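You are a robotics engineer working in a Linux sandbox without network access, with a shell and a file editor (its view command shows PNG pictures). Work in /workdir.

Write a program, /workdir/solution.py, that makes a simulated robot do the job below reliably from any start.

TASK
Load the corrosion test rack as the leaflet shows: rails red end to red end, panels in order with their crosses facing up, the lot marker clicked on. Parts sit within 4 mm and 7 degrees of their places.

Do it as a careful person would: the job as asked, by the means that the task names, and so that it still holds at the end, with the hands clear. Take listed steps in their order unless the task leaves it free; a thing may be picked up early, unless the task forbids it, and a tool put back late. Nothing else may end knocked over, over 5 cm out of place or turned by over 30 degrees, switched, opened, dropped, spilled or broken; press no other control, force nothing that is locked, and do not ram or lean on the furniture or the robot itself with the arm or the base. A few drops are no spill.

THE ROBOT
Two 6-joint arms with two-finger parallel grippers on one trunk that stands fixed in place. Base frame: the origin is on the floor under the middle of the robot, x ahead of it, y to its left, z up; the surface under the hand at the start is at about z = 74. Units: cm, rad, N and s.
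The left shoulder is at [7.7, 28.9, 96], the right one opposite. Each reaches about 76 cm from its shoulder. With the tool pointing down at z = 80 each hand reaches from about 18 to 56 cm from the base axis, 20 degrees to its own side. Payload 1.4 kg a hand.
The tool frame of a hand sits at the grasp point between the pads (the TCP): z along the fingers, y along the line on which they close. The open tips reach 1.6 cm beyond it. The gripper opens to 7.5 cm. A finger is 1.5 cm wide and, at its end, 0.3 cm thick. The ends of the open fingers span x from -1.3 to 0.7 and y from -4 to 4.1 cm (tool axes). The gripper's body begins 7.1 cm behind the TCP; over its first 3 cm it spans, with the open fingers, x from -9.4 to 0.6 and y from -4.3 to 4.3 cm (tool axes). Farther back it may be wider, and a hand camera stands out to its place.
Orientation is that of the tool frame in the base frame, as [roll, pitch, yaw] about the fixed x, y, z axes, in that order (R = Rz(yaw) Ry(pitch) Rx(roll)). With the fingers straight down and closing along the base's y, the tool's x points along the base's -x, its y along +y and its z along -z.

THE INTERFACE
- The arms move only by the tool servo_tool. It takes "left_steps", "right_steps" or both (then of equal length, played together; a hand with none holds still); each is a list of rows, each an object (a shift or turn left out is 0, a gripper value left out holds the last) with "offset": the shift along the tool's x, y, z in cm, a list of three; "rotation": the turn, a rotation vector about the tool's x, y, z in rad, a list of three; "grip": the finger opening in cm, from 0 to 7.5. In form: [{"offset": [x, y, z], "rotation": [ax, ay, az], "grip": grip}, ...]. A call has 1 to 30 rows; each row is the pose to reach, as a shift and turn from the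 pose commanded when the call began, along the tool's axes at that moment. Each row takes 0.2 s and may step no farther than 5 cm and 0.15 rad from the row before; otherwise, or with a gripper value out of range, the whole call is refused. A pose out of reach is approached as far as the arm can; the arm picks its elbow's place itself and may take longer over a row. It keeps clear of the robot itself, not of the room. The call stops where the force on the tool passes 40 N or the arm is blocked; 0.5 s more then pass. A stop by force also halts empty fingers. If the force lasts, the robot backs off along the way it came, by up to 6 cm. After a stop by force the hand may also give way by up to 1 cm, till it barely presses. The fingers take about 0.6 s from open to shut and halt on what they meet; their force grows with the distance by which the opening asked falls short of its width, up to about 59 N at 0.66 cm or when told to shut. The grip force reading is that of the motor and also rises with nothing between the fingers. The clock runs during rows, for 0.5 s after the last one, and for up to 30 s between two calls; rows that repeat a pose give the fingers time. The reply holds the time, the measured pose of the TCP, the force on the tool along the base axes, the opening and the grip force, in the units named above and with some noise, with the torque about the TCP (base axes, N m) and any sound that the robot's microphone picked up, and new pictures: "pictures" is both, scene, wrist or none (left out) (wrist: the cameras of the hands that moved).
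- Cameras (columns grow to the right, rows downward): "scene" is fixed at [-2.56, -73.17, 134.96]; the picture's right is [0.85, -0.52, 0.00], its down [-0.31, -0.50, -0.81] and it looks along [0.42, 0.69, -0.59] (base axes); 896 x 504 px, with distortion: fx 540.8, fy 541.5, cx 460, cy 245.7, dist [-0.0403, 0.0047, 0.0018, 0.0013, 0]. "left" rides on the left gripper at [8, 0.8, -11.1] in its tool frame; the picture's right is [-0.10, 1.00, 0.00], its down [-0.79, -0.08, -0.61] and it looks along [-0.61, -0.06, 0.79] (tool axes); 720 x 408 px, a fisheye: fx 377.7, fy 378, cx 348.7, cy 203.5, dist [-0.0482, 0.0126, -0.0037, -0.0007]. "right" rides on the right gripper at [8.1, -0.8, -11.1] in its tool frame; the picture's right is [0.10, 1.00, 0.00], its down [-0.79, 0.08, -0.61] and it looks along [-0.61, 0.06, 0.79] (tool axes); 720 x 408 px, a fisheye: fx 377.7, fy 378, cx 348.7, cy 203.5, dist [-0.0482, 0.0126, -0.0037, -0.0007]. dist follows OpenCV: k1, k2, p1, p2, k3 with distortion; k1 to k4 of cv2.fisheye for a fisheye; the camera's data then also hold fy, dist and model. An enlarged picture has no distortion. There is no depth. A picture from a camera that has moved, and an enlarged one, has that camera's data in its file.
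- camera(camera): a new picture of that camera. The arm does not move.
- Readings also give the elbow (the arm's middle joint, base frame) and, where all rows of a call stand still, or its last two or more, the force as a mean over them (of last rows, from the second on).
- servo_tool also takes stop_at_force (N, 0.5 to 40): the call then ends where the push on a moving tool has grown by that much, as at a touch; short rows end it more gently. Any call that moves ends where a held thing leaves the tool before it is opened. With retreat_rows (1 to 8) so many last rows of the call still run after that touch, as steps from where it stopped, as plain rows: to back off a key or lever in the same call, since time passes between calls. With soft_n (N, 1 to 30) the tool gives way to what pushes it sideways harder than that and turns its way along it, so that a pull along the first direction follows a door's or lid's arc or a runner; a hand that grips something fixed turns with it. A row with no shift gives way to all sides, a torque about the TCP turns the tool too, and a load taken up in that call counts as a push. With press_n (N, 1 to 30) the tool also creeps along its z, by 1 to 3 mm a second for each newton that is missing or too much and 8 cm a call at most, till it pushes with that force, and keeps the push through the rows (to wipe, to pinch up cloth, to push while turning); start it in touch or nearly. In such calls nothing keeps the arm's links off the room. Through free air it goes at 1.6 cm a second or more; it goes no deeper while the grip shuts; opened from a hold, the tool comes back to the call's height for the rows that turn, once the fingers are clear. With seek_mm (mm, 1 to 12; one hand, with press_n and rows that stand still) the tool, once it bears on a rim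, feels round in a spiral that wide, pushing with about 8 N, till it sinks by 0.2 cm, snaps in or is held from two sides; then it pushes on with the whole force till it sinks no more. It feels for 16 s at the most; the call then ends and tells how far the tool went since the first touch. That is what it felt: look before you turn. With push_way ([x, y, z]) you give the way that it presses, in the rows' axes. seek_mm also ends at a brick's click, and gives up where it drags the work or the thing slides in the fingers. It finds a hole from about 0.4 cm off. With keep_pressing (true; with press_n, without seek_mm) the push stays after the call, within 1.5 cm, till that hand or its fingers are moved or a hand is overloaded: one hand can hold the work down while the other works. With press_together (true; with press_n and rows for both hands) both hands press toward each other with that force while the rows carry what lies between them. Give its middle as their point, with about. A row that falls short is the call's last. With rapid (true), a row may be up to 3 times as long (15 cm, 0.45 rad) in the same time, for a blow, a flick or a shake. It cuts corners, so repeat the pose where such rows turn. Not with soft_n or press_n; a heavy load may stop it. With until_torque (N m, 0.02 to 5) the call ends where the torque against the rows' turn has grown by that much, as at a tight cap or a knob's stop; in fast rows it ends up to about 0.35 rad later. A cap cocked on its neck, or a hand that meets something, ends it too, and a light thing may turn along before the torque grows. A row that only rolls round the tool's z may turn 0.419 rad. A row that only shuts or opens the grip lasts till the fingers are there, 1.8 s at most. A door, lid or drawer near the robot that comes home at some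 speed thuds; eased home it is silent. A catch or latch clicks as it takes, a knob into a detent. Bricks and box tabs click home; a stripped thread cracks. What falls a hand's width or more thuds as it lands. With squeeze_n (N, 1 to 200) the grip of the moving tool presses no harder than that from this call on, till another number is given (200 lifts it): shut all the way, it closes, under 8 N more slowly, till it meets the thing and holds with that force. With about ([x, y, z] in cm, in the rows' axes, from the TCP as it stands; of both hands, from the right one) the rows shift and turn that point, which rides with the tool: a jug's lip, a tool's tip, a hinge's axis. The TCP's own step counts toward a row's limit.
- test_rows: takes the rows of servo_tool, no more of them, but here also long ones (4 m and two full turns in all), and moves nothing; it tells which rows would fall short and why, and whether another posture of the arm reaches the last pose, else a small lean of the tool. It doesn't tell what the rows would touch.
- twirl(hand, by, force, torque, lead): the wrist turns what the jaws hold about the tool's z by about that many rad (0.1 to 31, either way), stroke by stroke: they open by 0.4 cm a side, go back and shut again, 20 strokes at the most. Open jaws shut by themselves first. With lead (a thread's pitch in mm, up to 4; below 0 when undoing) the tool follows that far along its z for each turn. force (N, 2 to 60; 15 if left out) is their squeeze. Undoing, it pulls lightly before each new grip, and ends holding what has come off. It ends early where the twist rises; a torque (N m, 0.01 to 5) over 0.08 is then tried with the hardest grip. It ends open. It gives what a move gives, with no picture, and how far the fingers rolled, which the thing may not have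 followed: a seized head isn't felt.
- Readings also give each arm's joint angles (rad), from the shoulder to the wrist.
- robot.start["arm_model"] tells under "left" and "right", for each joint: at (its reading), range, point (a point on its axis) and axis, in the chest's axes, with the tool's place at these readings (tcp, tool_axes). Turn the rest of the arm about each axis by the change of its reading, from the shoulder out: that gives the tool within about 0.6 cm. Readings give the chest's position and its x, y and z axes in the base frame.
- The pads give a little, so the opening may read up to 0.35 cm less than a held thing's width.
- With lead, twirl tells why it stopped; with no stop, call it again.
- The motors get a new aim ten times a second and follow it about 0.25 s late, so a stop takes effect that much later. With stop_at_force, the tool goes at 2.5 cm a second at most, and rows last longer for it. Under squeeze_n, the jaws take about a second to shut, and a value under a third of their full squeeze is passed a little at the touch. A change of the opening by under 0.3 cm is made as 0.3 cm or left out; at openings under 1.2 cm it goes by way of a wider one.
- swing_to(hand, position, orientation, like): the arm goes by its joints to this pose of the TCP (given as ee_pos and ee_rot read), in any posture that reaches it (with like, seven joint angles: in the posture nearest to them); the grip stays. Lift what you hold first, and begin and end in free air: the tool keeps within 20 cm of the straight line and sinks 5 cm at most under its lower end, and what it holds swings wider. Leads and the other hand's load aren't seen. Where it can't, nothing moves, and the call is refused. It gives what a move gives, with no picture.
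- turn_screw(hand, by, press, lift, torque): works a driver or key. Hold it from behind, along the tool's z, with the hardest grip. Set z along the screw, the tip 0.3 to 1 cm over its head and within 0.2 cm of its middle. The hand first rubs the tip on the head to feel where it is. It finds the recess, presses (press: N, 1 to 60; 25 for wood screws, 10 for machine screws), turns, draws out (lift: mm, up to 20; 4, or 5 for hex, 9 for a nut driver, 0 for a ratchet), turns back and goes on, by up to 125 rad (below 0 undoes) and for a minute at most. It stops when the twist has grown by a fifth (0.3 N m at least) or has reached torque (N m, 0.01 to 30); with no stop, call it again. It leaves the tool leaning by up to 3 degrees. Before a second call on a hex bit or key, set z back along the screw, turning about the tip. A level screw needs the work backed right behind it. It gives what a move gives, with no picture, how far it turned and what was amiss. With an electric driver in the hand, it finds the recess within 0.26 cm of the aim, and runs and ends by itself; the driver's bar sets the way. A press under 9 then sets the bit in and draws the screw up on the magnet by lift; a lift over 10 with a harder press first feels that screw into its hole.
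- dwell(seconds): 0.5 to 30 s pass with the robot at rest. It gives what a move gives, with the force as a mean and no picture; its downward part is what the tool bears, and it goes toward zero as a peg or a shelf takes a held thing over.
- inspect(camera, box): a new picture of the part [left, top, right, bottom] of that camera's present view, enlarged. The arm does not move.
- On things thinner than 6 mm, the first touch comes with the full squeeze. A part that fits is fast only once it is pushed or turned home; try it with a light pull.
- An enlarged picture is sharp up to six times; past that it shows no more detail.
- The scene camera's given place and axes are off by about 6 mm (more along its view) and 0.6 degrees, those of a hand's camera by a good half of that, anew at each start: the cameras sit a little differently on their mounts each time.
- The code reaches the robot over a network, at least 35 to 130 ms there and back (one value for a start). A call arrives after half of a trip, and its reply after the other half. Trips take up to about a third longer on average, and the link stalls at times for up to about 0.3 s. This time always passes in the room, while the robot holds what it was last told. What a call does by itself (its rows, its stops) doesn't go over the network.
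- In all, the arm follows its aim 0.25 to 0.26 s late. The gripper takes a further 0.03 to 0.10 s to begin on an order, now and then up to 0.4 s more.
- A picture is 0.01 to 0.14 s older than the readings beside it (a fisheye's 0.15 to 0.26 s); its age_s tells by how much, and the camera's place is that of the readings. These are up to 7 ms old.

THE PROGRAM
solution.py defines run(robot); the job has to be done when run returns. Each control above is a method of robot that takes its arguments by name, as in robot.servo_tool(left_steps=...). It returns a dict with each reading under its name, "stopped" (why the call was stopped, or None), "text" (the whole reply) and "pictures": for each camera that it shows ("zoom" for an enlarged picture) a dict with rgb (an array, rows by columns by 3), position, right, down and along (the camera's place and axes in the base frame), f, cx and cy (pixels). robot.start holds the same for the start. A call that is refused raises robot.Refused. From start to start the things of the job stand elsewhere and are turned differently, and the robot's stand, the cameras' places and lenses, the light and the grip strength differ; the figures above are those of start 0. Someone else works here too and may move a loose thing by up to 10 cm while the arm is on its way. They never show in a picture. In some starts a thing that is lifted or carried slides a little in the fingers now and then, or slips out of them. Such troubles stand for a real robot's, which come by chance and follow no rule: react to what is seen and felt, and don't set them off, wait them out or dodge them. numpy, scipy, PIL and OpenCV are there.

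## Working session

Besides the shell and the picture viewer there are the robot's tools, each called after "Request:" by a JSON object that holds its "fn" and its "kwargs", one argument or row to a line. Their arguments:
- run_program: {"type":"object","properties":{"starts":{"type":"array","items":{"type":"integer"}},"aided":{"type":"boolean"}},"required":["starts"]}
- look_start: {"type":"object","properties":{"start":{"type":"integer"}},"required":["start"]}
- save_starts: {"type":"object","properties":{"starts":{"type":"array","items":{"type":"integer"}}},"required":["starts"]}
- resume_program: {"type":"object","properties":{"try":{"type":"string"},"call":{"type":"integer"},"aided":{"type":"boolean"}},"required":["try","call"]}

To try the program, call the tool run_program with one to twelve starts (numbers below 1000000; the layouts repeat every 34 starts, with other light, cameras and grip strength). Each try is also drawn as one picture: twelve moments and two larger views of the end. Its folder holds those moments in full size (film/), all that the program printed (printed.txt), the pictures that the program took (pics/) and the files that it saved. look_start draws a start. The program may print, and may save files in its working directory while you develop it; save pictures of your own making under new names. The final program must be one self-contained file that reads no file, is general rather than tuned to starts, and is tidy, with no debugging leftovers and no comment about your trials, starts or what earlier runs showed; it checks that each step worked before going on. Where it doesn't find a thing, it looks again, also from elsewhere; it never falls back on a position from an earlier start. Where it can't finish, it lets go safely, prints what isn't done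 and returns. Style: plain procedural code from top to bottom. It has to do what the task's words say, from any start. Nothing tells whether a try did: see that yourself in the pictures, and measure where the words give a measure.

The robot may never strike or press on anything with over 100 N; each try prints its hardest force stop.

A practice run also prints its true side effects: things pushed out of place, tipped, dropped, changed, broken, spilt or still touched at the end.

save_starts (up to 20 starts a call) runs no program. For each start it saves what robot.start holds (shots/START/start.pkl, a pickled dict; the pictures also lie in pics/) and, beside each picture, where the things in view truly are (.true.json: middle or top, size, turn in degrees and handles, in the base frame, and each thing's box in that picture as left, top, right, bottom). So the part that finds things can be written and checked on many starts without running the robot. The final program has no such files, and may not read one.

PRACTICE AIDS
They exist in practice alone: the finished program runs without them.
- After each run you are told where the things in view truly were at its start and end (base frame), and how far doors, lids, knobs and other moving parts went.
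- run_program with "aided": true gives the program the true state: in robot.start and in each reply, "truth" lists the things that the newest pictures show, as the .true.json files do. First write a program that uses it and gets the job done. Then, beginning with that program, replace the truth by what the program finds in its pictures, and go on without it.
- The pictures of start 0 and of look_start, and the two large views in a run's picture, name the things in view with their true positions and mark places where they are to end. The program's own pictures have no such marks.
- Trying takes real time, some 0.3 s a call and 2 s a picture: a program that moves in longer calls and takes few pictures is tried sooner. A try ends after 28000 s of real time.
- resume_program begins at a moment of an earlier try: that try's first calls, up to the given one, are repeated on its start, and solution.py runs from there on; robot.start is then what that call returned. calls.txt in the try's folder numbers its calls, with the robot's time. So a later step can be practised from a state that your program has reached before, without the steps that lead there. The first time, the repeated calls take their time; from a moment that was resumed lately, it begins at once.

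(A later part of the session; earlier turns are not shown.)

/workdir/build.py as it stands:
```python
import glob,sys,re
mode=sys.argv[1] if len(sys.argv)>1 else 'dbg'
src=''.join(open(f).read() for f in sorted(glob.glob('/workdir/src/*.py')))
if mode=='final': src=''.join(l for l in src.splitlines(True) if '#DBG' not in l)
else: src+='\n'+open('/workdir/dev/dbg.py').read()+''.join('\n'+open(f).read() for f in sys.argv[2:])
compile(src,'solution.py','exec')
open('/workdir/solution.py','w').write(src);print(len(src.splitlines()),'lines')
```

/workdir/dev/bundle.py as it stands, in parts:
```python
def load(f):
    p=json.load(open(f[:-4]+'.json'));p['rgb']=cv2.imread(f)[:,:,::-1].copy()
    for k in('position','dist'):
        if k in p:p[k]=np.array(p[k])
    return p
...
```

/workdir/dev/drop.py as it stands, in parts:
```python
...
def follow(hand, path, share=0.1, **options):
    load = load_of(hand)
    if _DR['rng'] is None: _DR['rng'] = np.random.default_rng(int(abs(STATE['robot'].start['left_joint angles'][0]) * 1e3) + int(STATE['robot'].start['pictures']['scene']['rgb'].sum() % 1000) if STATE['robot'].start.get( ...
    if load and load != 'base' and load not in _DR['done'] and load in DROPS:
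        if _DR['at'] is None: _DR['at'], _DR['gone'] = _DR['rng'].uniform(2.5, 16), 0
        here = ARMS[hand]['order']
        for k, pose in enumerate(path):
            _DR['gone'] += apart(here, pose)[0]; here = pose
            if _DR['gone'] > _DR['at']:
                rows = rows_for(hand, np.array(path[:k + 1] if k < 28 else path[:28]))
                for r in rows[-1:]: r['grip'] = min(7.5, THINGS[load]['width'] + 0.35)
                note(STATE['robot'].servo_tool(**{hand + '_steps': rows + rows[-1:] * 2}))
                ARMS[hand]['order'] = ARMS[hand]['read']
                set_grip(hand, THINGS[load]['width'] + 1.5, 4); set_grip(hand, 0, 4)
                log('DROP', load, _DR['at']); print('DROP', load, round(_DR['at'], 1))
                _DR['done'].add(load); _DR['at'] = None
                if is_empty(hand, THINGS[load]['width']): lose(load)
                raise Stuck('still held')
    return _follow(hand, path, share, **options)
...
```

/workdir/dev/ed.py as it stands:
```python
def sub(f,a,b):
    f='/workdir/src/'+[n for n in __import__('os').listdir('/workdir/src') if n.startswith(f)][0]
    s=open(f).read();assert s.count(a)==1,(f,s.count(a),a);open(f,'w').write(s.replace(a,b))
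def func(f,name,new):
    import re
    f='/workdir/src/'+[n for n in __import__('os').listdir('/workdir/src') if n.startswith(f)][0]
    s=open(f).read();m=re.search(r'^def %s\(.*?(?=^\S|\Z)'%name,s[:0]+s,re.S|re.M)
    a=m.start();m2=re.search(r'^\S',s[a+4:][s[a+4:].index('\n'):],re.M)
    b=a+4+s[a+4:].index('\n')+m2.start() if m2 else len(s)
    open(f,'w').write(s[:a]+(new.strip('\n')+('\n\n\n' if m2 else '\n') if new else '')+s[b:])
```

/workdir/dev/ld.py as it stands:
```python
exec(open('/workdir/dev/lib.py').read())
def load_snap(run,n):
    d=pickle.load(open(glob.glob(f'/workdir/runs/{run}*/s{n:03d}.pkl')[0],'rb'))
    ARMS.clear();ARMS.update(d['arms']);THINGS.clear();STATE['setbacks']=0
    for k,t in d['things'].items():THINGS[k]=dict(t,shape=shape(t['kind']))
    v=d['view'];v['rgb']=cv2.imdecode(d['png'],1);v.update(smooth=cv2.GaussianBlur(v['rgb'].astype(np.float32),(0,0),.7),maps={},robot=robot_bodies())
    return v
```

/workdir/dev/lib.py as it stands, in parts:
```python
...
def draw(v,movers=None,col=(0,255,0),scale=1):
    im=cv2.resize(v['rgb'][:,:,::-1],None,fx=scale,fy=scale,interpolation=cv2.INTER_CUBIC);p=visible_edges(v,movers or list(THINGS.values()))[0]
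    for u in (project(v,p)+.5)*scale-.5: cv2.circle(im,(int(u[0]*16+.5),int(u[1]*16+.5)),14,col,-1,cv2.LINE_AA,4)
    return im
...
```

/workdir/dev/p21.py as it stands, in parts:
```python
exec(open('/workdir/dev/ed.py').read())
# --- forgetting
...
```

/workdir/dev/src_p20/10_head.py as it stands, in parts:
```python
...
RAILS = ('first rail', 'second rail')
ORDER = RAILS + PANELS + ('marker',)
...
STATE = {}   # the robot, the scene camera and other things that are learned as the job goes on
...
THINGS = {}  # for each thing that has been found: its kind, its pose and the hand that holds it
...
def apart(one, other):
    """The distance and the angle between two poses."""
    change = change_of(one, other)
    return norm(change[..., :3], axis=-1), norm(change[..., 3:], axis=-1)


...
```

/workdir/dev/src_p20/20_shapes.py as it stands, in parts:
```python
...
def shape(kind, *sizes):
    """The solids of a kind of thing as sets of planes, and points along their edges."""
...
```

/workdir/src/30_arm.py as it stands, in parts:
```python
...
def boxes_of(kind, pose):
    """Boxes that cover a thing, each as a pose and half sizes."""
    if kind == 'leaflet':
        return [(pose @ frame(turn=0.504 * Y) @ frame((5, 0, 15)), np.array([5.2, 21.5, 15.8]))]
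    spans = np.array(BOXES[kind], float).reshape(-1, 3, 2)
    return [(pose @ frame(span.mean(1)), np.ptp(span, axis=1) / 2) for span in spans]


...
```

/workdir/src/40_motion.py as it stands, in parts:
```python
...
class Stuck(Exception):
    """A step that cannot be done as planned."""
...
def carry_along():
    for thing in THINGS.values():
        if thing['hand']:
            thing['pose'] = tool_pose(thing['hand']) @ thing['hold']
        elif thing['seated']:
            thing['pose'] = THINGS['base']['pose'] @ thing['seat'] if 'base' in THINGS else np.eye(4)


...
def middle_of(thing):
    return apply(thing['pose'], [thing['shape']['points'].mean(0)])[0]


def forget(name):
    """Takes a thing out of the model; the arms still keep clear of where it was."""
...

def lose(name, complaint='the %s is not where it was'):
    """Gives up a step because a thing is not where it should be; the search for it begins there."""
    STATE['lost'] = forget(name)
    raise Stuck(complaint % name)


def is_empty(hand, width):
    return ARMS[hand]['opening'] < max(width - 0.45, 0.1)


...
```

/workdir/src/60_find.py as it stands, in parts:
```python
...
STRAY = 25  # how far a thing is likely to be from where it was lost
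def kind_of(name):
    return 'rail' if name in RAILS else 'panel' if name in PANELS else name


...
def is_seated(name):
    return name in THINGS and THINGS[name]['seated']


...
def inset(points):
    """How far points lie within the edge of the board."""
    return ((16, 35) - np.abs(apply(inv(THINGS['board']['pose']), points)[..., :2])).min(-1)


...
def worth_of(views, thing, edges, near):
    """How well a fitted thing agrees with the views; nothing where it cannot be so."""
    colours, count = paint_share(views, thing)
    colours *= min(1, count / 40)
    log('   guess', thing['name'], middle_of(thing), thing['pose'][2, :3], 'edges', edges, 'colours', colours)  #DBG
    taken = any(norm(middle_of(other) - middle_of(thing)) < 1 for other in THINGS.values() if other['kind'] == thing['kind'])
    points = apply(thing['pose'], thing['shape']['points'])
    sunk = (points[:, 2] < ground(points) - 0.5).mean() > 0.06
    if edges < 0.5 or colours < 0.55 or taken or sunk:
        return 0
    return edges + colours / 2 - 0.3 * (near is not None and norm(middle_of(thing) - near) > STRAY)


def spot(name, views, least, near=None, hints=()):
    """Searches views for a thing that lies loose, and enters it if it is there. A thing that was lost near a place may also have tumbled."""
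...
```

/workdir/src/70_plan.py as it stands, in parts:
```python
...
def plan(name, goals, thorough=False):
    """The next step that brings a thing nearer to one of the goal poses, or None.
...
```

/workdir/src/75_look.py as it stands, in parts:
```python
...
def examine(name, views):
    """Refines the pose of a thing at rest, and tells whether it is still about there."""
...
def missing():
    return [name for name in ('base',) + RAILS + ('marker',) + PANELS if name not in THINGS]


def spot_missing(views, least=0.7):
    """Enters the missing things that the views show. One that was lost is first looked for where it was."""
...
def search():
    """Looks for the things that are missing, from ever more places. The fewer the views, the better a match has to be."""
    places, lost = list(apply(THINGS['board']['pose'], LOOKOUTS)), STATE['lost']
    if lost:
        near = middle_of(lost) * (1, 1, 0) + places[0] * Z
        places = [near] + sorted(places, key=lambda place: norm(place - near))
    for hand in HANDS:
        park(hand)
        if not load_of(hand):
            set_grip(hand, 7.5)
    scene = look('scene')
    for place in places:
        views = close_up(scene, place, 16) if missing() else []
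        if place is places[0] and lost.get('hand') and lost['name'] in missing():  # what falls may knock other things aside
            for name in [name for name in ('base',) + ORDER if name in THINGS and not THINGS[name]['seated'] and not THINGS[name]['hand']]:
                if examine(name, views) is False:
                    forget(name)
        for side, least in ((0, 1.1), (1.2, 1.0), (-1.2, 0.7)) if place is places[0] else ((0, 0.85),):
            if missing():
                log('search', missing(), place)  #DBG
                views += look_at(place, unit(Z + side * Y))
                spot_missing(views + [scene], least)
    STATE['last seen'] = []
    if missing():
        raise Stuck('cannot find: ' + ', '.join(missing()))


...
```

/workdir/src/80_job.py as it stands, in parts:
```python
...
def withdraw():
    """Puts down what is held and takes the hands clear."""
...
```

```bash
cd /workdir && cat > dev/t21.py <<'EOF'
exec(open('/workdir/dev/ld.py').read())
def log(*a,**k): print(*[round(float(x),2) if isinstance(x,(float,np.floating)) else x for x in a])
def case(run,name,ns):
    views=[load_snap(run,n) for n in ns[::-1]][::-1]
    d=pickle.load(open(glob.glob(f'/workdir/runs/{run}*/s{ns[0]:03d}.pkl')[0],'rb'))
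    near=middle_of(dict(d['state']['lost'],shape=shape(kind_of(name))));THINGS.pop(name,None)
    print('==',run,name,ns,near);t=time.time()
    spot(name,views,0.7,near);print('time',round(time.time()-t,1))
    return [cv2.resize(draw(v,[THINGS[name]]) if name in THINGS else v['rgb'][:,:,::-1],(480,272) if v['rgb'].shape[1]>v['rgb'].shape[0]*1.2 else (272,272)) for v in views]
C=[('031_start5','blue',[198,199]),('031_start5','blue',[198,199,201]),('031_start5','first rail',[11,12]),('031_start9','green',[259,260]),('031_start9','green',[259,260,262]),('031_start13','copper',[90,91]),('031_start13','copper',[90,91,93])]
rows=[np.hstack(case(*c)) for c in C]
w=max(r.shape[1] for r in rows)
cv2.imwrite('/workdir/my/t21.png',np.vstack([np.pad(r,((0,0),(0,w-r.shape[1]),(0,0))) for r in rows[1:3]+rows[4::2]]))
EOF
python3 dev/t21.py 2>&1 | cut -c1-130
```

```text
== 031_start5 blue [198, 199] [44.27 12.53 88.8 ]
   tumbled [0.04, 0.05]
time 1.3
== 031_start5 blue [198, 199, 201] [44.27 12.53 88.8 ]
   tumbled [0.05, 0.05, 0.06]
   guess blue [45.84  5.07 79.04] [ 0.39 -0.2  -0.9 ] edges 0.55 colours 0.47
   guess blue [45.65  5.28 80.33] [ 0.57 -0.46 -0.68] edges 0.55 colours 0.23
   guess blue [45.61  5.68 78.74] [-0.19 -0.98  0.12] edges 0.41 colours 0.56
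time 2.8
== 031_start5 first rail [11, 12] [ 41.06 -10.31  85.78]
   guess first rail [ 37.1  -10.82  75.6 ] [0. 1. 0.] edges 0.33 colours 0.85
   guess first rail [ 36.64 -11.15  77.01] [ 0. -0.  1.] edges 0.18 colours 0.73
   guess first rail [ 36.13 -10.7   75.6 ] [-0. -1. -0.] edges 0.29 colours 0.57
   guess first rail [57.25 35.22 74.4 ] [-0.  1.  0.] edges 0.31 colours 0.6
   guess first rail [52.44 -9.28 77.02] [-0.  0.  1.] edges 0.83 colours 0.94
   guess first rail [46.71 34.11 76.06] [ 0.02 -0.09  1.  ] edges 0.41 colours 0.4
   guess first rail [47.15 36.01 74.4 ] [ 0. -1. -0.] edges 0.33 colours 0.27
   guess first rail [41.7  17.73 77.  ] [-0. -0.  1.] edges 0.25 colours 0.31
   tumbled [0.37]
   guess first rail [ 32.58 -16.81  79.7 ] [-0.29  0.55 -0.78] edges 0.36 colours 0.91
time 2.7
== 031_start9 green [259, 260] [38.82  2.44 92.92]
   guess green [40.61  0.84 78.95] [-0. -0.  1.] edges 0.2 colours 0.43
   guess green [41.34 -0.48 78.95] [0. 0. 1.] edges 0.21 colours 0.44
   guess green [40.13 -1.24 76.19] [-0.97  0.17  0.15] edges 0.52 colours 0.57
   guess green [40.69 -1.7  75.35] [-1.  0. -0.] edges 0.36 colours 0.54
   guess green [40.6  -1.88 78.95] [-0.  0.  1.] edges 0.25 colours 0.37
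   tumbled [0.13, 0.14, 0.15]
   guess green [39.64 -0.44 77.97] [ 0.7   0.   -0.71] edges 0.87 colours 0.99
   guess green [39.63 -0.47 77.96] [ 0.71  0.08 -0.7 ] edges 0.68 colours 0.98
   guess green [39.65 -0.54 77.98] [-0.77 -0.09 -0.63] edges 0.68 colours 0.85
time 2.6
== 031_start9 green [259, 260, 262] [38.82  2.44 92.92]
   guess green [39.07  1.53 78.95] [ 0. -0.  1.] edges 0.25 colours 0.64
   guess green [38.25  0.49 78.95] [0. 0. 1.] edges 0.23 colours 0.8
   guess green [ 52.33 -64.48  74.14] [-1.  0. -0.] edges 0.81 colours 0.87
   guess green [40.38 -1.48 75.35] [-1.  0.  0.] edges 0.38 colours 0.69
   guess green [40.28 -2.68 75.36] [-1.  0.  0.] edges 0.29 colours 0.68
   guess green [40.   -1.48 75.36] [-1.  0. -0.] edges 0.46 colours 0.68
   guess green [39.82 -2.25 78.95] [0. 0. 1.] edges 0.21 colours 0.49
   tumbled [0.26, 0.26, 0.25, 0.25]
   guess green [39.65 -0.55 77.95] [ 0.77  0.09 -0.64] edges 0.75 colours 0.94
   guess green [39.64 -0.53 77.99] [ 0.76  0.1  -0.64] edges 0.73 colours 0.95
   guess green [39.63 -0.46 78.03] [ 0.71  0.01 -0.71] edges 0.86 colours 1.0
   guess green [39.65 -0.56 77.95] [-0.77  0.08  0.63] edges 0.75 colours 0.92
time 4.6
== 031_start13 copper [90, 91] [49.08 -2.54 88.76]
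   guess copper [47.77 -3.79 78.95] [ 0. -0.  1.] edges 0.2 colours 0.35
   guess copper [47.14 -1.82 78.95] [0. 0. 1.] edges 0.24 colours 0.38
   tumbled [0.18, 0.15, 0.01]
   guess copper [47.68 -2.6  79.73] [-0.43 -0.    0.9 ] edges 0.78 colours 0.97
   guess copper [47.84 -3.81 78.2 ] [ 0.44 -0.9   0.01] edges 0.42 colours 0.68
time 2.3
== 031_start13 copper [90, 91, 93] [49.08 -2.54 88.76]
   guess copper [47.93 -4.13 78.95] [ 0. -0.  1.] edges 0.2 colours 0.29
   guess copper [47.1  -1.85 78.95] [0. 0. 1.] edges 0.24 colours 0.42
   guess copper [46.51 -1.33 78.95] [0. 0. 1.] edges 0.25 colours 0.42
   guess copper [44.62 -5.2  75.35] [-1. -0. -0.] edges 0.33 colours 0.37
   tumbled [0.22, 0.21, 0.2, 0.22]
   guess copper [47.71 -2.59 79.68] [-0.43 -0.    0.9 ] edges 0.73 colours 0.96
   guess copper [47.7  -2.59 79.73] [0.43 0.   0.9 ] edges 0.74 colours 0.94
   guess copper [47.68 -2.59 79.71] [-0.42  0.   -0.91] edges 0.73 colours 0.95
   guess copper [47.68 -2.59 79.76] [ 0.43  0.   -0.9 ] edges 0.74 colours 0.95
time 4.4
```

View /workdir/my/t21.png

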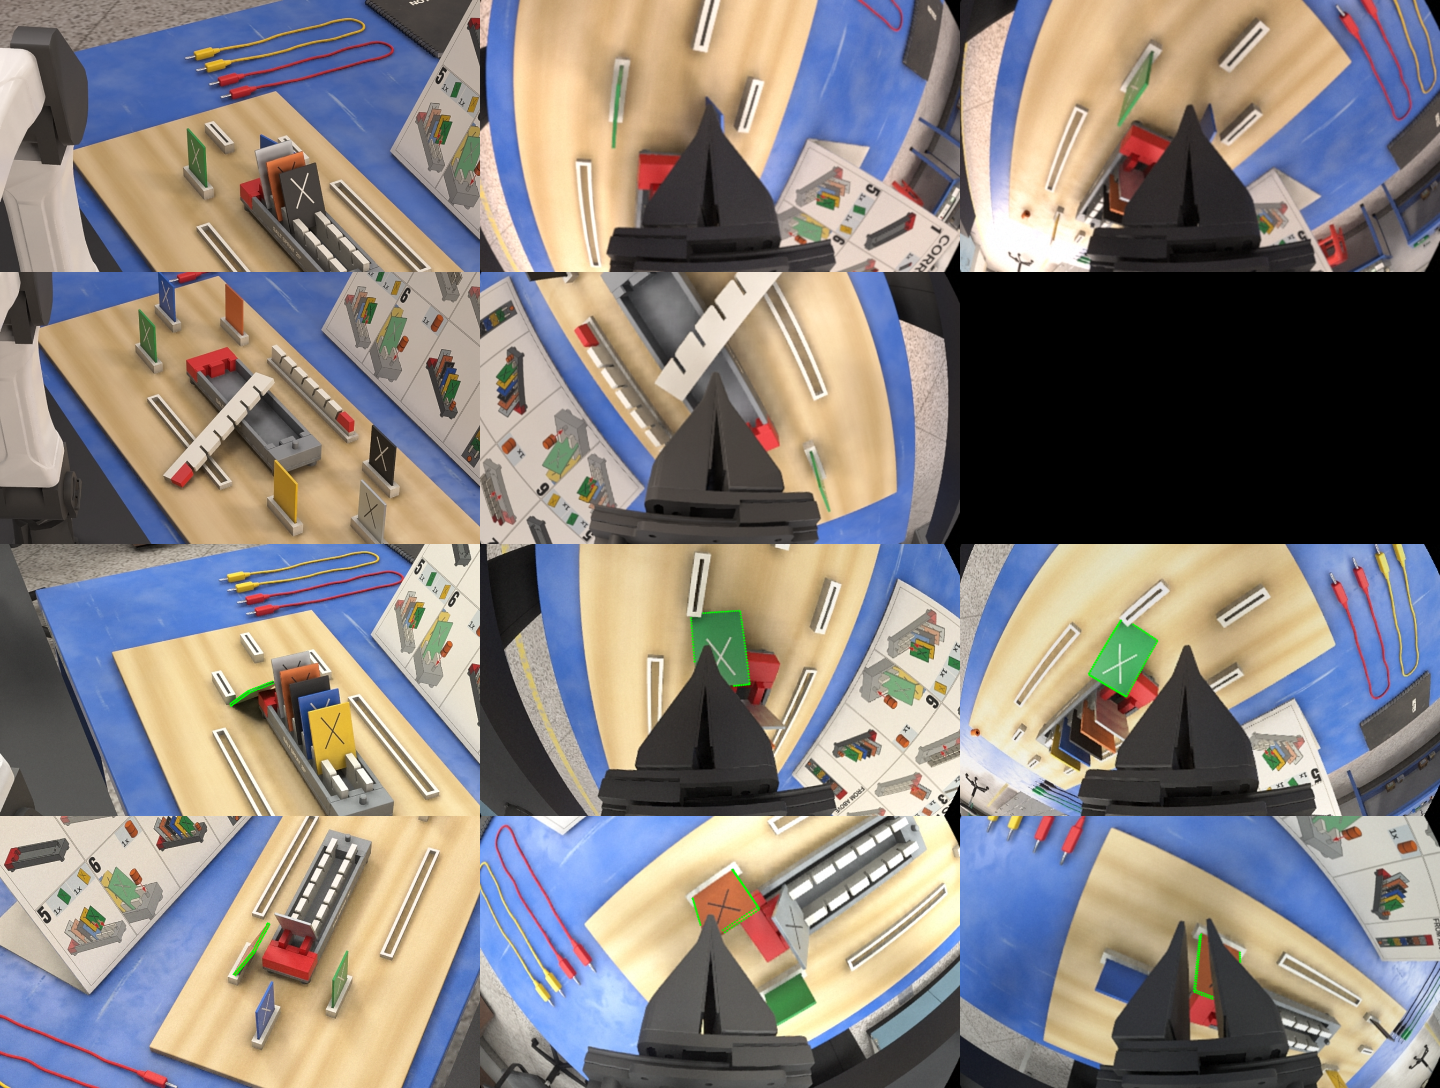

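```bash
cd /workdir && cat > dev/p22.py <<'EOF'
exec(open('/workdir/dev/ed.py').read())
sub('60','''    return edges + colours / 2 - 0.3 * (near is not None and norm(middle_of(thing) - near) > STRAY)
''','''    astray = near is not None and norm(middle_of(thing) - near) > STRAY and inset(points).max() < 0 and thing['kind'] != 'marker'
    return edges + colours / 2 - 0.6 * astray
''')
EOF
python3 dev/p22.py; cat > dev/t22.py <<'EOF'
exec(open('/workdir/dev/ld.py').read())
def log(*a,**k): print(*[round(float(x),2) if isinstance(x,(float,np.floating)) else x for x in a])
def case(run,name,ns):
    views=[load_snap(run,n) for n in ns[::-1]][::-1]
    d=pickle.load(open(glob.glob(f'/workdir/runs/{run}*/s{ns[0]:03d}.pkl')[0],'rb'))
    STATE['lost']=dict(d['state']['lost'],shape=shape(kind_of(name)));THINGS.pop(name,None)
    print('==',run,name,ns);t=time.time()
    for n in [n for n in ('base',) + ORDER if n in THINGS and not THINGS[n]['seated'] and not THINGS[n]['hand']]:
        if examine(n, views[:1]) is False: forget(n)
    print(missing())
    spot_missing(views,0.7);print('time',round(time.time()-t,1))
    return [cv2.resize(draw(v),(480,272) if v['rgb'].shape[1]>v['rgb'].shape[0]*1.2 else (272,272)) for v in views]
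C=[('031_start5','first rail',[11,12]),('031_start5','first rail',[11,12,14])]
rows=[np.hstack(case(*c)) for c in C]
w=max(r.shape[1] for r in rows)
cv2.imwrite('/workdir/my/t21.png',np.vstack([np.pad(r,((0,0),(0,w-r.shape[1]),(0,0))) for r in rows]))
EOF
python3 dev/t22.py 2>&1 | cut -c1-130 | grep -vE "match (zinc|copper|black|blue|yellow|green)"
```

```text
== 031_start5 first rail [11, 12]
  match base edges 0.79 0.79 717.0 colours 0.99 127 [-0.    0.   -0.01  0.07  0.08  0.03]
  match second rail edges 0.89 0.89 404.0 colours 0.95 130 [ 0.01 -0.   -0.   -0.02 -0.   -0.02]
  match marker edges 0.0 0.0 0.0 colours 0.0 0 [ 0.  0.  0. -0. -0.  0.]
['first rail']
   guess first rail [ 37.1  -10.82  75.6 ] [0. 1. 0.] edges 0.34 colours 0.9
   guess first rail [ 35.79 -11.88  77.02] [ 0. -0.  1.] edges 0.15 colours 0.79
   guess first rail [ 36.13 -10.71  75.6 ] [-0. -1. -0.] edges 0.28 colours 0.61
   guess first rail [53.9  37.59 74.37] [-0.    0.99  0.12] edges 0.6 colours 0.58
   guess first rail [59.22 26.04 75.81] [ 0. -0.  1.] edges 0.48 colours 0.43
   guess first rail [52.44 -9.29 77.02] [-0.  0.  1.] edges 0.83 colours 0.95
   guess first rail [49.31 37.79 74.4 ] [ 0. -1. -0.] edges 0.45 colours 0.62
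   guess first rail [ 22.82 -14.56  74.4 ] [-0. -1.  0.] edges 0.22 colours 0.0
   tumbled [0.36]
   guess first rail [ 34.26 -15.13  78.8 ] [-0.1   0.99  0.13] edges 0.45 colours 0.88
time 2.6
== 031_start5 first rail [11, 12, 14]
  match base edges 0.79 0.79 717.0 colours 0.99 127 [-0.    0.   -0.01  0.07  0.08  0.03]
  match second rail edges 0.89 0.89 404.0 colours 0.95 130 [ 0.01 -0.   -0.   -0.02 -0.   -0.02]
  match marker edges 0.0 0.0 0.0 colours 0.0 0 [ 0.  0.  0. -0. -0.  0.]
['first rail']
   guess first rail [ 36.43 -11.32  77.01] [-0. -0.  1.] edges 0.17 colours 0.77
   guess first rail [ 37.19 -11.22  75.6 ] [ 0.  1. -0.] edges 0.17 colours 0.84
   guess first rail [ 36.66 -11.14  77.01] [ 0. -0.  1.] edges 0.17 colours 0.76
   guess first rail [ 36.08 -10.76  75.6 ] [ 0. -1. -0.] edges 0.24 colours 0.62
   guess first rail [ 37.   -10.89  75.61] [0. 1. 0.] edges 0.21 colours 0.85
   guess first rail [53.92 37.59 74.4 ] [0. 1. 0.] edges 0.46 colours 0.62
   guess first rail [ 25.35 -24.86  75.81] [0. 0. 1.] edges 0.13 colours 0.03
   guess first rail [ 19.85 -13.97  74.4 ] [-0. -1.  0.] edges 0.26 colours 0.42
   tumbled [0.44, 0.44]
   guess first rail [ 36.96 -12.94  78.32] [0.25 0.96 0.09] edges 0.77 colours 0.96
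   guess first rail [ 36.96 -12.94  78.31] [0.25 0.96 0.09] edges 0.77 colours 0.96
time 4.3
```

```bash
cd /workdir && python3 - <<'EOF'
import pickle,numpy as np
last=None
for n in range(1,311):
    d=pickle.load(open(f'/workdir/runs/031_start5/s{n:03d}.pkl','rb'))
    b=d['things'].get('base')
    p=None if b is None else np.round([*b['pose'][:2,3],np.degrees(np.arctan2(b['pose'][1,0],b['pose'][0,0]))],1)
    if (p is None)!=(last is None) or (p is not None and np.abs(p-last).max()>0.5): print(n,p);last=p
EOF
grep -E "STEP|SETBACK|DROP|dragged|guess base|snap|closing" runs/031_start5/log.txt | sed 's/ cpu.*//;s/colours.*\[/[/' | cut -c1-130 | awk '/snap/{n=$3;next}{print "s" n, $0}' | awk '$2>280 && $2<900' | head -40
```

```text
5 [ 42.9  -9.6 -88.2]
s43  280.1 closing first rail [ 0.13  0.01 -0.04 -2.01  0.18  1.68]
s44  285.0 STEP first rail hand over left 5.33 0.8 [-0.26 -0.   -0.97  6.2   0.    2.64]
s48  323.7 closing first rail [-0.02  0.01  0.08 -0.14 -0.26  0.02]
s49  333.8 STEP first rail place right 0.35 None 
s57  383.2 STEP second rail pick right 1.55 0.8 [ 0.26  0.   -0.97  5.83  0.    2.64]
s60  405.7 closing second rail [-0.05 -0.02  0.1   0.21 -0.1   0.15]
s61  410.6 STEP second rail place right 0.47 None 
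s61  415.8 DROP second rail 6.03
s61  415.8 SETBACK the second rail is not where it was
s64  436.2 STEP second rail pick right 1.99 0.8 [ 0.26  0.   -0.97  5.83  0.    2.64]
s67  452.3 closing second rail [ 0.03  0.05  0.01  0.09  0.02 -0.1 ]
s68  457.6 STEP second rail place right 0.57 None 
s77  513.1 STEP zinc pick right 0.63 0.3 [ 0.    0.5  -0.87  0.   -0.35  7.01]
s80  534.0 closing zinc [ 0.01  0.03  0.   -0.23 -0.01 -0.23]
s81  539.7 STEP zinc place right 0.31 None 
s81  545.2 DROP zinc 9.01
s81  545.2 SETBACK the zinc is not where it was
s91  569.6 STEP zinc pick right 7.36 5.0 [ 1.    0.    0.   -1.41  0.    3.75]
s94  588.5 closing zinc [-0.13  0.05 -0.08  0.08 -0.04 -0.02]
s102  617.5 STEP zinc hand over right 5.88 0.3 [ 0.    0.   -1.    0.    0.    7.11]
s106  663.8 closing zinc [ 0.1   0.05 -0.07 -0.05  0.08 -0.38]
s114  694.3 STEP zinc place left 0.15 None 
s122  747.0 STEP copper pick left 0.69 0.3 [ 0.    0.   -1.    0.    0.    7.11]
s125  764.4 closing copper [-0.09 -0.05  0.07 -0.04 -0.48  0.12]
s125  772.1 DROP copper 3.31
s125  772.1 SETBACK the copper is not where it was
s135  798.2 STEP copper pick left 6.45 5.0 [ 0.94  0.    0.34 -1.53  0.    0.54]
s138  814.9 closing copper [ 0.06 -0.01  0.02 -0.09  0.11  0.19]
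s146  849.0 STEP copper hand over left 5.67 0.3 [ 0.    0.5  -0.87  0.   -0.35  7.01]
s150  894.5 closing copper [0.07 0.02 0.09 0.01 0.23 0.13]
```

```bash
cd /workdir && cat > dev/p23.py <<'EOF'
exec(open('/workdir/dev/ed.py').read())
func('40','forget','')
func('40','lose','''
def lose(name, complaint='the %s is not where it was'):
    """Forgets a thing that is not where it should be; the search for it begins there."""
    lost = STATE['lost'] = THINGS.pop(name)
    group = [lost] + [thing for thing in THINGS.values() if thing['seated'] and name == 'base']
    STATE['last seen'] = [box for thing in group if not thing['hand'] for box in boxes_of(thing['kind'], thing['pose'])]
    carry_along()
    raise Stuck(complaint % name)
''')
sub('75','''        if place is places[0] and lost.get('hand') and lost['name'] in missing():  # what falls may knock other things aside
            for name in [name for name in ('base',) + ORDER if name in THINGS and not THINGS[name]['seated'] and not THINGS[name]['hand']]:
                if examine(name, views) is False:
                    forget(name)
''','')
EOF
python3 dev/p23.py
cat >> dev/drop.py <<'EOF'
_SKIP = set()
_missing, _is_done, _load_rack = missing, is_done, load_rack
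def missing(): return [n for n in _missing() if n not in _SKIP]
def is_done(name): return name in _SKIP or _is_done(name)
def check_rack(): pass
MAX_SETBACKS = 5
def in_the_way(name, goals):
    loose = [o for o in ORDER if o != name and o in THINGS and o not in _SKIP and not is_seated(o) and o not in STATE['put aside']]
    for other in sorted(loose, key=lambda other: apart(THINGS[other]['pose'], THINGS[name]['pose'])[0])[:2]:
        thing = THINGS.pop(other); step = plan(name, goals); THINGS[other] = thing
        if step: STATE['put aside'].append(other); return other
def load_rack():
    while True:
        try: return _load_rack()
        except Stuck as r:
            name = next((n for n in ORDER if not is_done(n)), None)
            print('FAILED', name, r); log('FAILED', name)
            if name in RAILS or name in ('marker', None): raise
            _SKIP.add(name); withdraw()
EOF
sed -i "s/_DR\['at'\], _DR\['gone'\] = _DR\['rng'\].uniform(2.5, 16), 0/_DR['at'], _DR['gone'] = 2.5 + 16 * _DR['rng'].uniform() ** 1.7, 0/" dev/drop.py
python3 build.py dbg dev/drop.py
```

```text
2362 lines
```

Request:
{"fn": "run_program", "kwargs": {
  "starts": [1,2,8,14]
}}

```text
start 1: the program ran to its end; ended at 1797 s after 1218 calls; force stops 0; side effects: none; picture: runs/032_start1/film.png
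truly, at the start (base frame, cm): panel rack base middle [47.4, -9.0, 77.4], turned -91.0 degrees; slotted rail middle [37.9, -8.9, 76.7], turned -91.0 degrees; slotted rail middle [56.9, -9.1, 76.7], turned 89.0 degrees; zinc plated test panel middle [48.1, -36.0, 78.9], turned 179.0 degrees; copper plated test panel middle [55.6, 9.9, 78.9], turned -1.0 degrees; black oxide test panel middle [55.2, -28.1, 78.9], turned 179.0 degrees; blue painted test panel middle [48.7, 18.0, 78.9], turned 179.0 degrees; yellow painted test panel middle [41.2, -27.9, 78.9], turned -1.0 degrees; green painted test panel middle [41.6, 10.1, 78.9], turned 179.0 degrees; lot marker middle [43.9, -34.7, 76.1], turned 103.0 degrees; yellow banana plug middle [55.2, 42.0, 74.6], turned -90.0 degrees; yellow banana plug middle [55.2, 38.0, 74.6], turned -90.0 degrees; red banana plug middle [55.2, 33.5, 74.6], turned -90.0 degrees; black banana plug middle [55.2, -47.5, 74.6], turned -90.0 degrees; black banana plug middle [55.2, -51.5, 74.6], turned -90.0 degrees; red banana plug middle [55.2, 29.5, 74.6], turned -90.0 degrees
truly, at the end (base frame, cm): panel rack base middle [47.4, -8.6, 77.4], turned -91.0 degrees; slotted rail middle [48.9, -8.6, 78.2], turned -91.0 degrees; slotted rail middle [45.9, -8.6, 78.2], turned -91.0 degrees; zinc plated test panel middle [47.6, -0.4, 81.5], turned -91.0 degrees; copper plated test panel middle [47.6, -3.3, 81.5], turned -91.0 degrees; black oxide test panel middle [47.3, -6.2, 81.5], turned -91.0 degrees; blue painted test panel middle [51.9, 33.3, 74.6], turned -172.0 degrees; yellow painted test panel middle [47.4, -12.0, 81.5], turned -91.0 degrees; green painted test panel middle [47.5, -14.9, 81.5], turned -91.0 degrees; lot marker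 middle [47.2, -20.0, 79.9], turned -109.0 degrees; corrosion test kit board middle [45.4, -9.0, 75.3], turned -91.0 degrees; leaflet middle [77.0, -15.3, 87.3], turned -93.0 degrees; black banana plug middle [55.2, -47.5, 74.6], turned -90.0 degrees; black banana plug middle [55.2, -51.5, 74.6], turned -90.0 degrees; green banana plug middle [55.2, -56.0, 74.6], turned -90.0 degrees; black test lead middle [70.6, -49.5, 74.3]
DROP first rail 2.5
setback first rail the first rail is not where it was
DROP second rail 14.8
setback second rail the second rail is not where it was
DROP zinc 7.8
setback zinc the zinc is not where it was
DROP copper 12.8
setback copper the copper is not where it was
DROP black 14.4
setback black the black is not where it was
DROP blue 9.1
setback blue the blue is not where it was
setback blue cannot find: blue
setback blue cannot find: blue
setback blue cannot find: blue
setback blue cannot find: blue
setback blue cannot find: blue
FAILED blue cannot find: blue
DROP yellow 9.8
setback yellow the yellow is not where it was
setback yellow the hands met too early
DROP green 17.1
setback green the green is not where it was
setback marker the marker is not where it was
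DROP marker 17.4
setback marker the marker is not where it was

start 2: the program ran to its end; ended at 1381 s after 922 calls; force stops 0; side effects: none; picture: runs/032_start2/film.png
truly, at the start (base frame, cm): panel rack base middle [42.2, -19.2, 77.4], turned -89.0 degrees; slotted rail middle [32.7, -19.3, 76.7], turned -89.0 degrees; slotted rail middle [51.7, -19.2, 76.7], turned 91.0 degrees; zinc plated test panel middle [43.5, -46.2, 78.9], turned -179.0 degrees; copper plated test panel middle [50.0, -0.2, 78.9], turned 1.0 degrees; black oxide test panel middle [50.4, -38.2, 78.9], turned -179.0 degrees; blue painted test panel middle [43.0, 7.8, 78.9], turned -179.0 degrees; yellow painted test panel middle [36.4, -38.3, 78.9], turned 1.0 degrees; green painted test panel middle [36.0, -0.3, 78.9], turned -179.0 degrees; lot marker middle [28.5, -39.3, 76.1], turned 97.0 degrees; corrosion test kit board middle [40.2, -19.3, 75.3], turned -89.0 degrees; yellow banana plug middle [50.2, 32.0, 74.6], turned -90.0 degrees; yellow banana plug middle [50.2, 28.0, 74.6], turned -90.0 degrees; red banana plug middle [50.2, 23.5, 74.6], turned -90.0 degrees; red banana plug middle [50.2, 19.5, 74.6], turned -90.0 degrees; leaflet middle [71.0, -10.9, 87.3], turned -85.0 degrees
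truly, at the end (base frame, cm): panel rack base middle [41.9, -19.2, 77.4], turned -89.0 degrees; slotted rail middle [43.5, -19.2, 78.2], turned -89.0 degrees; slotted rail middle [40.5, -19.3, 78.2], turned -89.0 degrees; zinc plated test panel middle [42.0, -11.0, 81.5], turned -89.0 degrees; copper plated test panel middle [41.9, -13.9, 81.5], turned -89.0 degrees; black oxide test panel middle [41.9, -16.8, 81.5], turned -89.0 degrees; blue painted test panel middle [41.9, -19.7, 81.5], turned -89.0 degrees; yellow painted test panel middle [42.2, -22.6, 81.5], turned -89.0 degrees; green painted test panel middle [42.2, -25.5, 81.5], turned -89.0 degrees; lot marker middle [42.1, -30.6, 79.9], turned -56.0 degrees; corrosion test kit board middle [40.2, -19.3, 75.3], turned -89.0 degrees; black banana plug middle [50.2, -57.5, 74.6], turned -90.0 degrees; leaflet middle [71.0, -10.9, 87.3], turned -85.0 degrees; black banana plug middle [50.2, -61.5, 74.6], turned -90.0 degrees; green banana plug middle [50.2, -66.0, 74.6], turned -90.0 degrees; black test lead middle [65.6, -59.5, 74.3]
DROP first rail 11.5
setback first rail the first rail is not where it was
setback first rail there is no way to bring the first rail to its place
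DROP second rail 7.6
setback second rail the second rail is not where it was
DROP zinc 6.3
setback zinc the zinc is not where it was
DROP copper 7.5
setback copper the copper is not where it was
DROP black 8.8
setback black the black is not where it was
setback black the black lies otherwise than thought
setback black the black or the base has shifted
DROP blue 3.7
setback blue the blue is not where it was
setback blue the blue is not where it was
DROP yellow 2.7
setback yellow the yellow is not where it was
DROP green 2.6
setback green still held
setback green the green or the base has shifted
DROP marker 8.3
setback marker the marker is not where it was
setback marker the fingers missed the marker
setback marker the fingers missed the marker

start 8: the program ran to its end; ended at 1959 s after 1205 calls; force stops 0; side effects: none; picture: runs/032_start8/film.png
truly, at the start (base frame, cm): panel rack base middle [49.2, -17.5, 77.4], turned -95.0 degrees; slotted rail middle [37.3, -19.0, 76.7], turned -89.0 degrees; slotted rail middle [56.3, -18.8, 76.7], turned 91.0 degrees; zinc plated test panel middle [48.2, -45.9, 78.9], turned -179.0 degrees; copper plated test panel middle [54.6, 0.2, 78.9], turned 1.0 degrees; black oxide test panel middle [55.1, -37.8, 78.9], turned -179.0 degrees; blue painted test panel middle [47.4, 8.1, 78.9], turned -179.0 degrees; yellow painted test panel middle [41.1, -38.0, 78.9], turned 1.0 degrees; green painted test panel middle [40.6, 0.0, 78.9], turned -179.0 degrees; lot marker middle [41.1, -44.7, 76.1], turned 55.0 degrees; yellow banana plug middle [55.2, 32.0, 74.6], turned -90.0 degrees; yellow banana plug middle [55.2, 28.0, 74.6], turned -90.0 degrees; black banana plug middle [55.2, -57.5, 74.6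], turned -90.0 degrees; red banana plug middle [55.2, 23.5, 74.6], turned -90.0 degrees; black banana plug middle [55.2, -61.5, 74.6], turned -90.0 degrees; red banana plug middle [55.2, 19.5, 74.6], turned -90.0 degrees
truly, at the end (base frame, cm): panel rack base middle [49.2, -17.4, 77.4], turned -95.0 degrees; slotted rail middle [50.7, -17.5, 78.2], turned -95.0 degrees; slotted rail middle [47.7, -17.2, 78.2], turned -95.0 degrees; zinc plated test panel middle [49.8, -9.2, 81.5], turned -95.0 degrees; copper plated test panel middle [49.6, -12.0, 81.5], turned -95.0 degrees; black oxide test panel middle [49.5, -15.0, 81.5], turned -95.0 degrees; blue painted test panel middle [59.7, -4.5, 75.3], turned 6.0 degrees; yellow painted test panel middle [48.9, -20.7, 81.5], turned -95.0 degrees; green painted test panel middle [48.7, -23.6, 81.5], turned -95.0 degrees; lot marker middle [48.2, -28.8, 79.9], turned 96.0 degrees; corrosion test kit board middle [44.8, -18.9, 75.3], turned -89.0 degrees; leaflet middle [78.7, -16.9, 87.3], turned -105.0 degrees; black banana plug middle [55.2, -57.5, 74.6], turned -90.0 degrees; black banana plug middle [55.2, -61.5, 74.6], turned -90.0 degrees; green banana plug middle [55.2, -66.0, 74.6], turned -90.0 degrees; black test lead middle [70.6, -59.5, 74.3]
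DROP first rail 14.7
setback first rail the first rail is not where it was
DROP second rail 15.9
setback second rail the second rail is not where it was
DROP zinc 11.2
setback zinc the zinc is not where it was
DROP copper 4.4
setback copper the copper is not where it was
DROP black 4.2
setback black the black is not where it was
DROP blue 17.5
setback blue the blue is not where it was
setback blue there is no way to bring the blue to its place
setback blue there is no way to bring the blue to its place
setback blue there is no way to bring the blue to its place
setback blue there is no way to bring the blue to its place
setback blue there is no way to bring the blue to its place
FAILED blue there is no way to bring the blue to its place
DROP yellow 15.2
setback yellow the yellow is not where it was
DROP green 14.1
setback green the green is not where it was
DROP marker 3.8
setback marker the marker is not where it was
setback marker there is no way to bring the marker to its place
setback marker there is no way to bring the marker to its place

start 14: the program ran to its end; ended at 1820 s after 1045 calls; force stops 0; side effects: none; picture: runs/032_start14/film.png
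truly, at the start (base frame, cm): panel rack base middle [46.5, -14.0, 77.4], turned -90.0 degrees; slotted rail middle [37.0, -14.0, 76.7], turned -90.0 degrees; slotted rail middle [56.0, -14.0, 76.7], turned 90.0 degrees; zinc plated test panel middle [47.5, -41.0, 78.9], turned 180.0 degrees; copper plated test panel middle [54.5, 5.0, 78.9], turned 0.0 degrees; black oxide test panel middle [54.5, -33.0, 78.9], turned 180.0 degrees; blue painted test panel middle [47.5, 13.0, 78.9], turned 180.0 degrees; yellow painted test panel middle [40.5, -33.0, 78.9], turned 0.0 degrees; green painted test panel middle [40.5, 5.0, 78.9], turned 180.0 degrees; lot marker middle [37.8, -44.7, 76.1], turned -10.0 degrees; corrosion test kit board middle [44.5, -14.0, 75.3], turned -90.0 degrees; red banana plug middle [55.2, 24.5, 74.6], turned -90.0 degrees; red banana plug middle [55.2, 28.5, 74.6], turned -90.0 degrees
truly, at the end (base frame, cm): panel rack base middle [46.5, -14.0, 77.4], turned -90.0 degrees; slotted rail middle [48.0, -14.0, 78.2], turned -90.0 degrees; slotted rail middle [45.0, -14.0, 78.2], turned -90.0 degrees; zinc plated test panel middle [46.4, -5.8, 81.5], turned -90.0 degrees; copper plated test panel middle [52.4, -0.2, 75.3], turned 179.0 degrees; black oxide test panel middle [61.2, -27.8, 75.1], turned 0.0 degrees; blue painted test panel middle [46.6, -14.5, 81.5], turned -90.0 degrees; yellow painted test panel middle [46.4, -17.4, 81.5], turned -90.0 degrees; green painted test panel middle [46.6, -20.3, 81.5], turned -90.0 degrees; lot marker middle [46.5, -25.4, 79.9], turned 11.0 degrees; corrosion test kit board middle [44.5, -14.0, 75.3], turned -90.0 degrees; leaflet middle [74.7, -16.9, 87.3], turned -97.0 degrees; black banana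 plug middle [55.2, -52.5, 74.6], turned -90.0 degrees; black banana plug middle [55.2, -56.5, 74.6], turned -90.0 degrees; green banana plug middle [55.2, -61.0, 74.6], turned -90.0 degrees; black test lead middle [70.6, -54.5, 74.3]
DROP first rail 3.0
setback first rail the first rail is not where it was
setback first rail there is no way to bring the first rail to its place
setback first rail no clear way for the left hand
setback first rail no clear way for the left hand
setback first rail no clear way for the left hand
DROP second rail 17.9
setback second rail the second rail is not where it was
DROP zinc 2.8
setback zinc the zinc is not where it was
DROP copper 18.4
setback copper the copper is not where it was
setback copper there is no way to bring the copper to its place
setback copper there is no way to bring the copper to its place
setback copper there is no way to bring the copper to its place
setback copper there is no way to bring the copper to its place
setback copper there is no way to bring the copper to its place
FAILED copper there is no way to bring the copper to its place
DROP black 16.7
setback black the black is not where it was
setback black there is no way to bring the black to its place
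setback black there is no way to bring the black to its place
setback black there is no way to bring the black to its place
setback black there is no way to bring the black to its place
setback black there is no way to bring the black to its place
FAILED black there is no way to bring the black to its place
DROP blue 3.6
setback blue the blue is not where it was
DROP yellow 7.1
setback yellow the yellow is not where it was
DROP green 6.3
setback green the green is not where it was
DROP marker 15.4
setback marker the marker is not where it was
setback marker the marker or the base has shifted
```

```bash
cd /workdir; f(){ grep -E "STEP|SETBACK|DROP|dragged|snap|FAILED" runs/032_start$1/log.txt | sed 's/ cpu.*//' | cut -c1-130 | awk '/snap/{n=$3;next}{print "s" n, $0}' | sed -n "/DROP $2/,/$3/p" | head -20; echo; }; f 8 blue FAILED; f 14 copper FAILED; f 14 black FAILED; f 14 first "second rail"; f 8 marker place.r; f 2 marker place.r
```

```text
s187 1126.8 DROP blue 17.55
s187 1126.8 SETBACK the blue is not where it was
s191 1142.8 STEP press blue left 6 2.83
s193 1164.2 dragged [-0.03  4.97  0.  ] [ 0.66  5.14 -0.43] [ 3.4 -2.2  1. ]
s193 1167.3 SETBACK there is no way to bring the blue to its place
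s197 1186.8 STEP press blue left 6 2.71
s199 1223.2 dragged [-0.34  7.6   0.  ] [ 0.32  7.78 -0.43] [ 1.3 -0.8  0.3]
s199 1226.3 SETBACK there is no way to bring the blue to its place
s205 1257.8 STEP press blue left 6 3.04
s207 1285.6 dragged [-0.32  5.83  0.  ] [ 0.28  5.88 -0.41] [ 3.6 -1.7  1.1]
s207 1288.7 SETBACK there is no way to bring the blue to its place
s213 1323.5 STEP press blue left 6 2.88
s215 1354.3 dragged [-0.39  5.99  0.  ] [ 0.2  6.1 -0.4] [ 2.8 -3.7  1.1]
s215 1357.4 SETBACK there is no way to bring the blue to its place
s221 1392.6 STEP press blue left 6 3.22
s223 1424.8 dragged [-0.54  7.24  0.  ] [-0.05  7.46 -0.5 ] [ 3.6 -2.2  0.9]
s223 1427.9 SETBACK there is no way to bring the blue to its place
s223 1427.9 FAILED blue

s91  650.2 DROP copper 18.37
s91  650.2 SETBACK the copper is not where it was
s101  700.9 SETBACK there is no way to bring the copper to its place
s111  741.4 SETBACK there is no way to bring the copper to its place
s122  780.0 SETBACK there is no way to bring the copper to its place
s132  811.0 SETBACK there is no way to bring the copper to its place
s146  889.1 SETBACK there is no way to bring the copper to its place
s146  889.1 FAILED copper

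s150  927.1 DROP black 16.71
s150  927.1 SETBACK the black is not where it was
s155  958.8 STEP press black right 5 1.66
s157  983.4 dragged [0.86 2.21 0.  ] [ 1.35  2.78 -0.59] [-2.3  0.   2. ]
s157  986.3 SETBACK there is no way to bring the black to its place
s162 1016.9 STEP press black right 5 1.71
s164 1043.0 dragged [0.9  6.47 0.  ] [ 1.02  6.97 -0.94] [-4.3 -0.9  1.3]
s164 1046.0 SETBACK there is no way to bring the black to its place
s169 1083.4 STEP press black right 5 1.67
s171 1109.5 dragged [0.99 6.12 0.  ] [ 1.12  6.54 -0.94] [-5.8 -1.8  0.5]
s171 1112.4 SETBACK there is no way to bring the black to its place
s176 1145.7 STEP press black right 5 1.65
s178 1174.0 dragged [0.79 5.5  0.  ] [ 0.81  6.   -0.94] [-6.1 -0.7  0.4]
s178 1176.9 SETBACK there is no way to bring the black to its place
s183 1211.4 STEP press black right 5 1.58
s185 1237.5 dragged [0.85 2.47 0.  ] [ 1.42  2.93 -0.6 ] [-4.6 -1.6  1.9]
s185 1240.4 SETBACK there is no way to bring the black to its place
s185 1240.4 FAILED black

s7   74.6 DROP first rail 3.0
s7   74.6 SETBACK the first rail is not where it was
s10   98.3 STEP press first rail right 5 1.41
s12  133.8 dragged [-1.39 -7.4  -0.  ] [-0.88 -7.45 -0.56] [-1.   0.7  1.1]
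s12  136.8 SETBACK there is no way to bring the first rail to its place
s15  158.1 STEP first rail pick right 10.14 3.0 [ 0.34 -0.94  0.   -6.39  1.43  1.5 ]
s19  187.3 STEP first rail hand over right 7.71 0.8 [ 0.71  0.   -0.71  2.62  0.    2.45]
s20  198.7 SETBACK no clear way for the left hand
s20  198.7 STEP first rail hand over right 7.71 0.8 [ 0.71  0.   -0.71  2.62  0.    2.45]
s21  204.5 SETBACK no clear way for the left hand
s21  204.5 STEP first rail hand over right 7.71 0.8 [ 0.71  0.   -0.71  2.62  0.    2.45]
s22  210.4 SETBACK no clear way for the left hand
s22  210.4 STEP first rail hand over right 7.71 0.8 [ 0.71  0.   -0.71  2.62  0.    2.45]
s27  257.1 STEP first rail place left 1.46 None 
s36  304.8 STEP second rail pick right 0.87 0.8 [ 0.    0.   -1.    6.01  0.    2.66]

s290 1778.5 DROP marker 3.75
s290 1778.5 SETBACK the marker is not where it was
s294 1788.6 STEP press marker right 3 0.28
s296 1812.8 dragged [-8.6   2.05 -0.  ] [-9.09  2.31 -0.95] [ 3.2 -0.8 -1.3]
s296 1816.1 SETBACK there is no way to bring the marker to its place
s300 1824.8 STEP press marker right 3 0.32
s302 1847.1 dragged [-5.9   5.63 -0.  ] [-6.29  6.06 -0.98] [ 1.5 -0.9 -1.2]
s302 1850.1 SETBACK there is no way to bring the marker to its place
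s308 1865.5 STEP marker pick right 0.8 1.8 [ 0.81  0.   -0.59 -0.66  0.    0.63]
s312 1886.5 STEP marker place right 0.36 None 

s207 1181.8 DROP marker 8.29
s207 1181.8 SETBACK the marker is not where it was
s211 1191.2 STEP marker pick right 8.56 2.6 [ 0.97 -0.26  0.   -1.12  0.3   0.  ]
s214 1212.8 SETBACK the fingers missed the marker
s218 1224.2 STEP marker pick right 8.66 2.6 [ 0.97 -0.26  0.   -1.12  0.3   0.  ]
s221 1246.2 SETBACK the fingers missed the marker
s225 1257.6 STEP marker pick right 6.57 2.6 [ 0.97 -0.26  0.   -1.12  0.3   0.  ]
s229 1280.1 STEP marker rest right 3.8 None 
s232 1294.2 STEP marker pick right 0.74 1.8 [ 0.72  0.   -0.69 -0.8   0.    0.92]
s236 1316.5 STEP marker place right 0.18 None 
```

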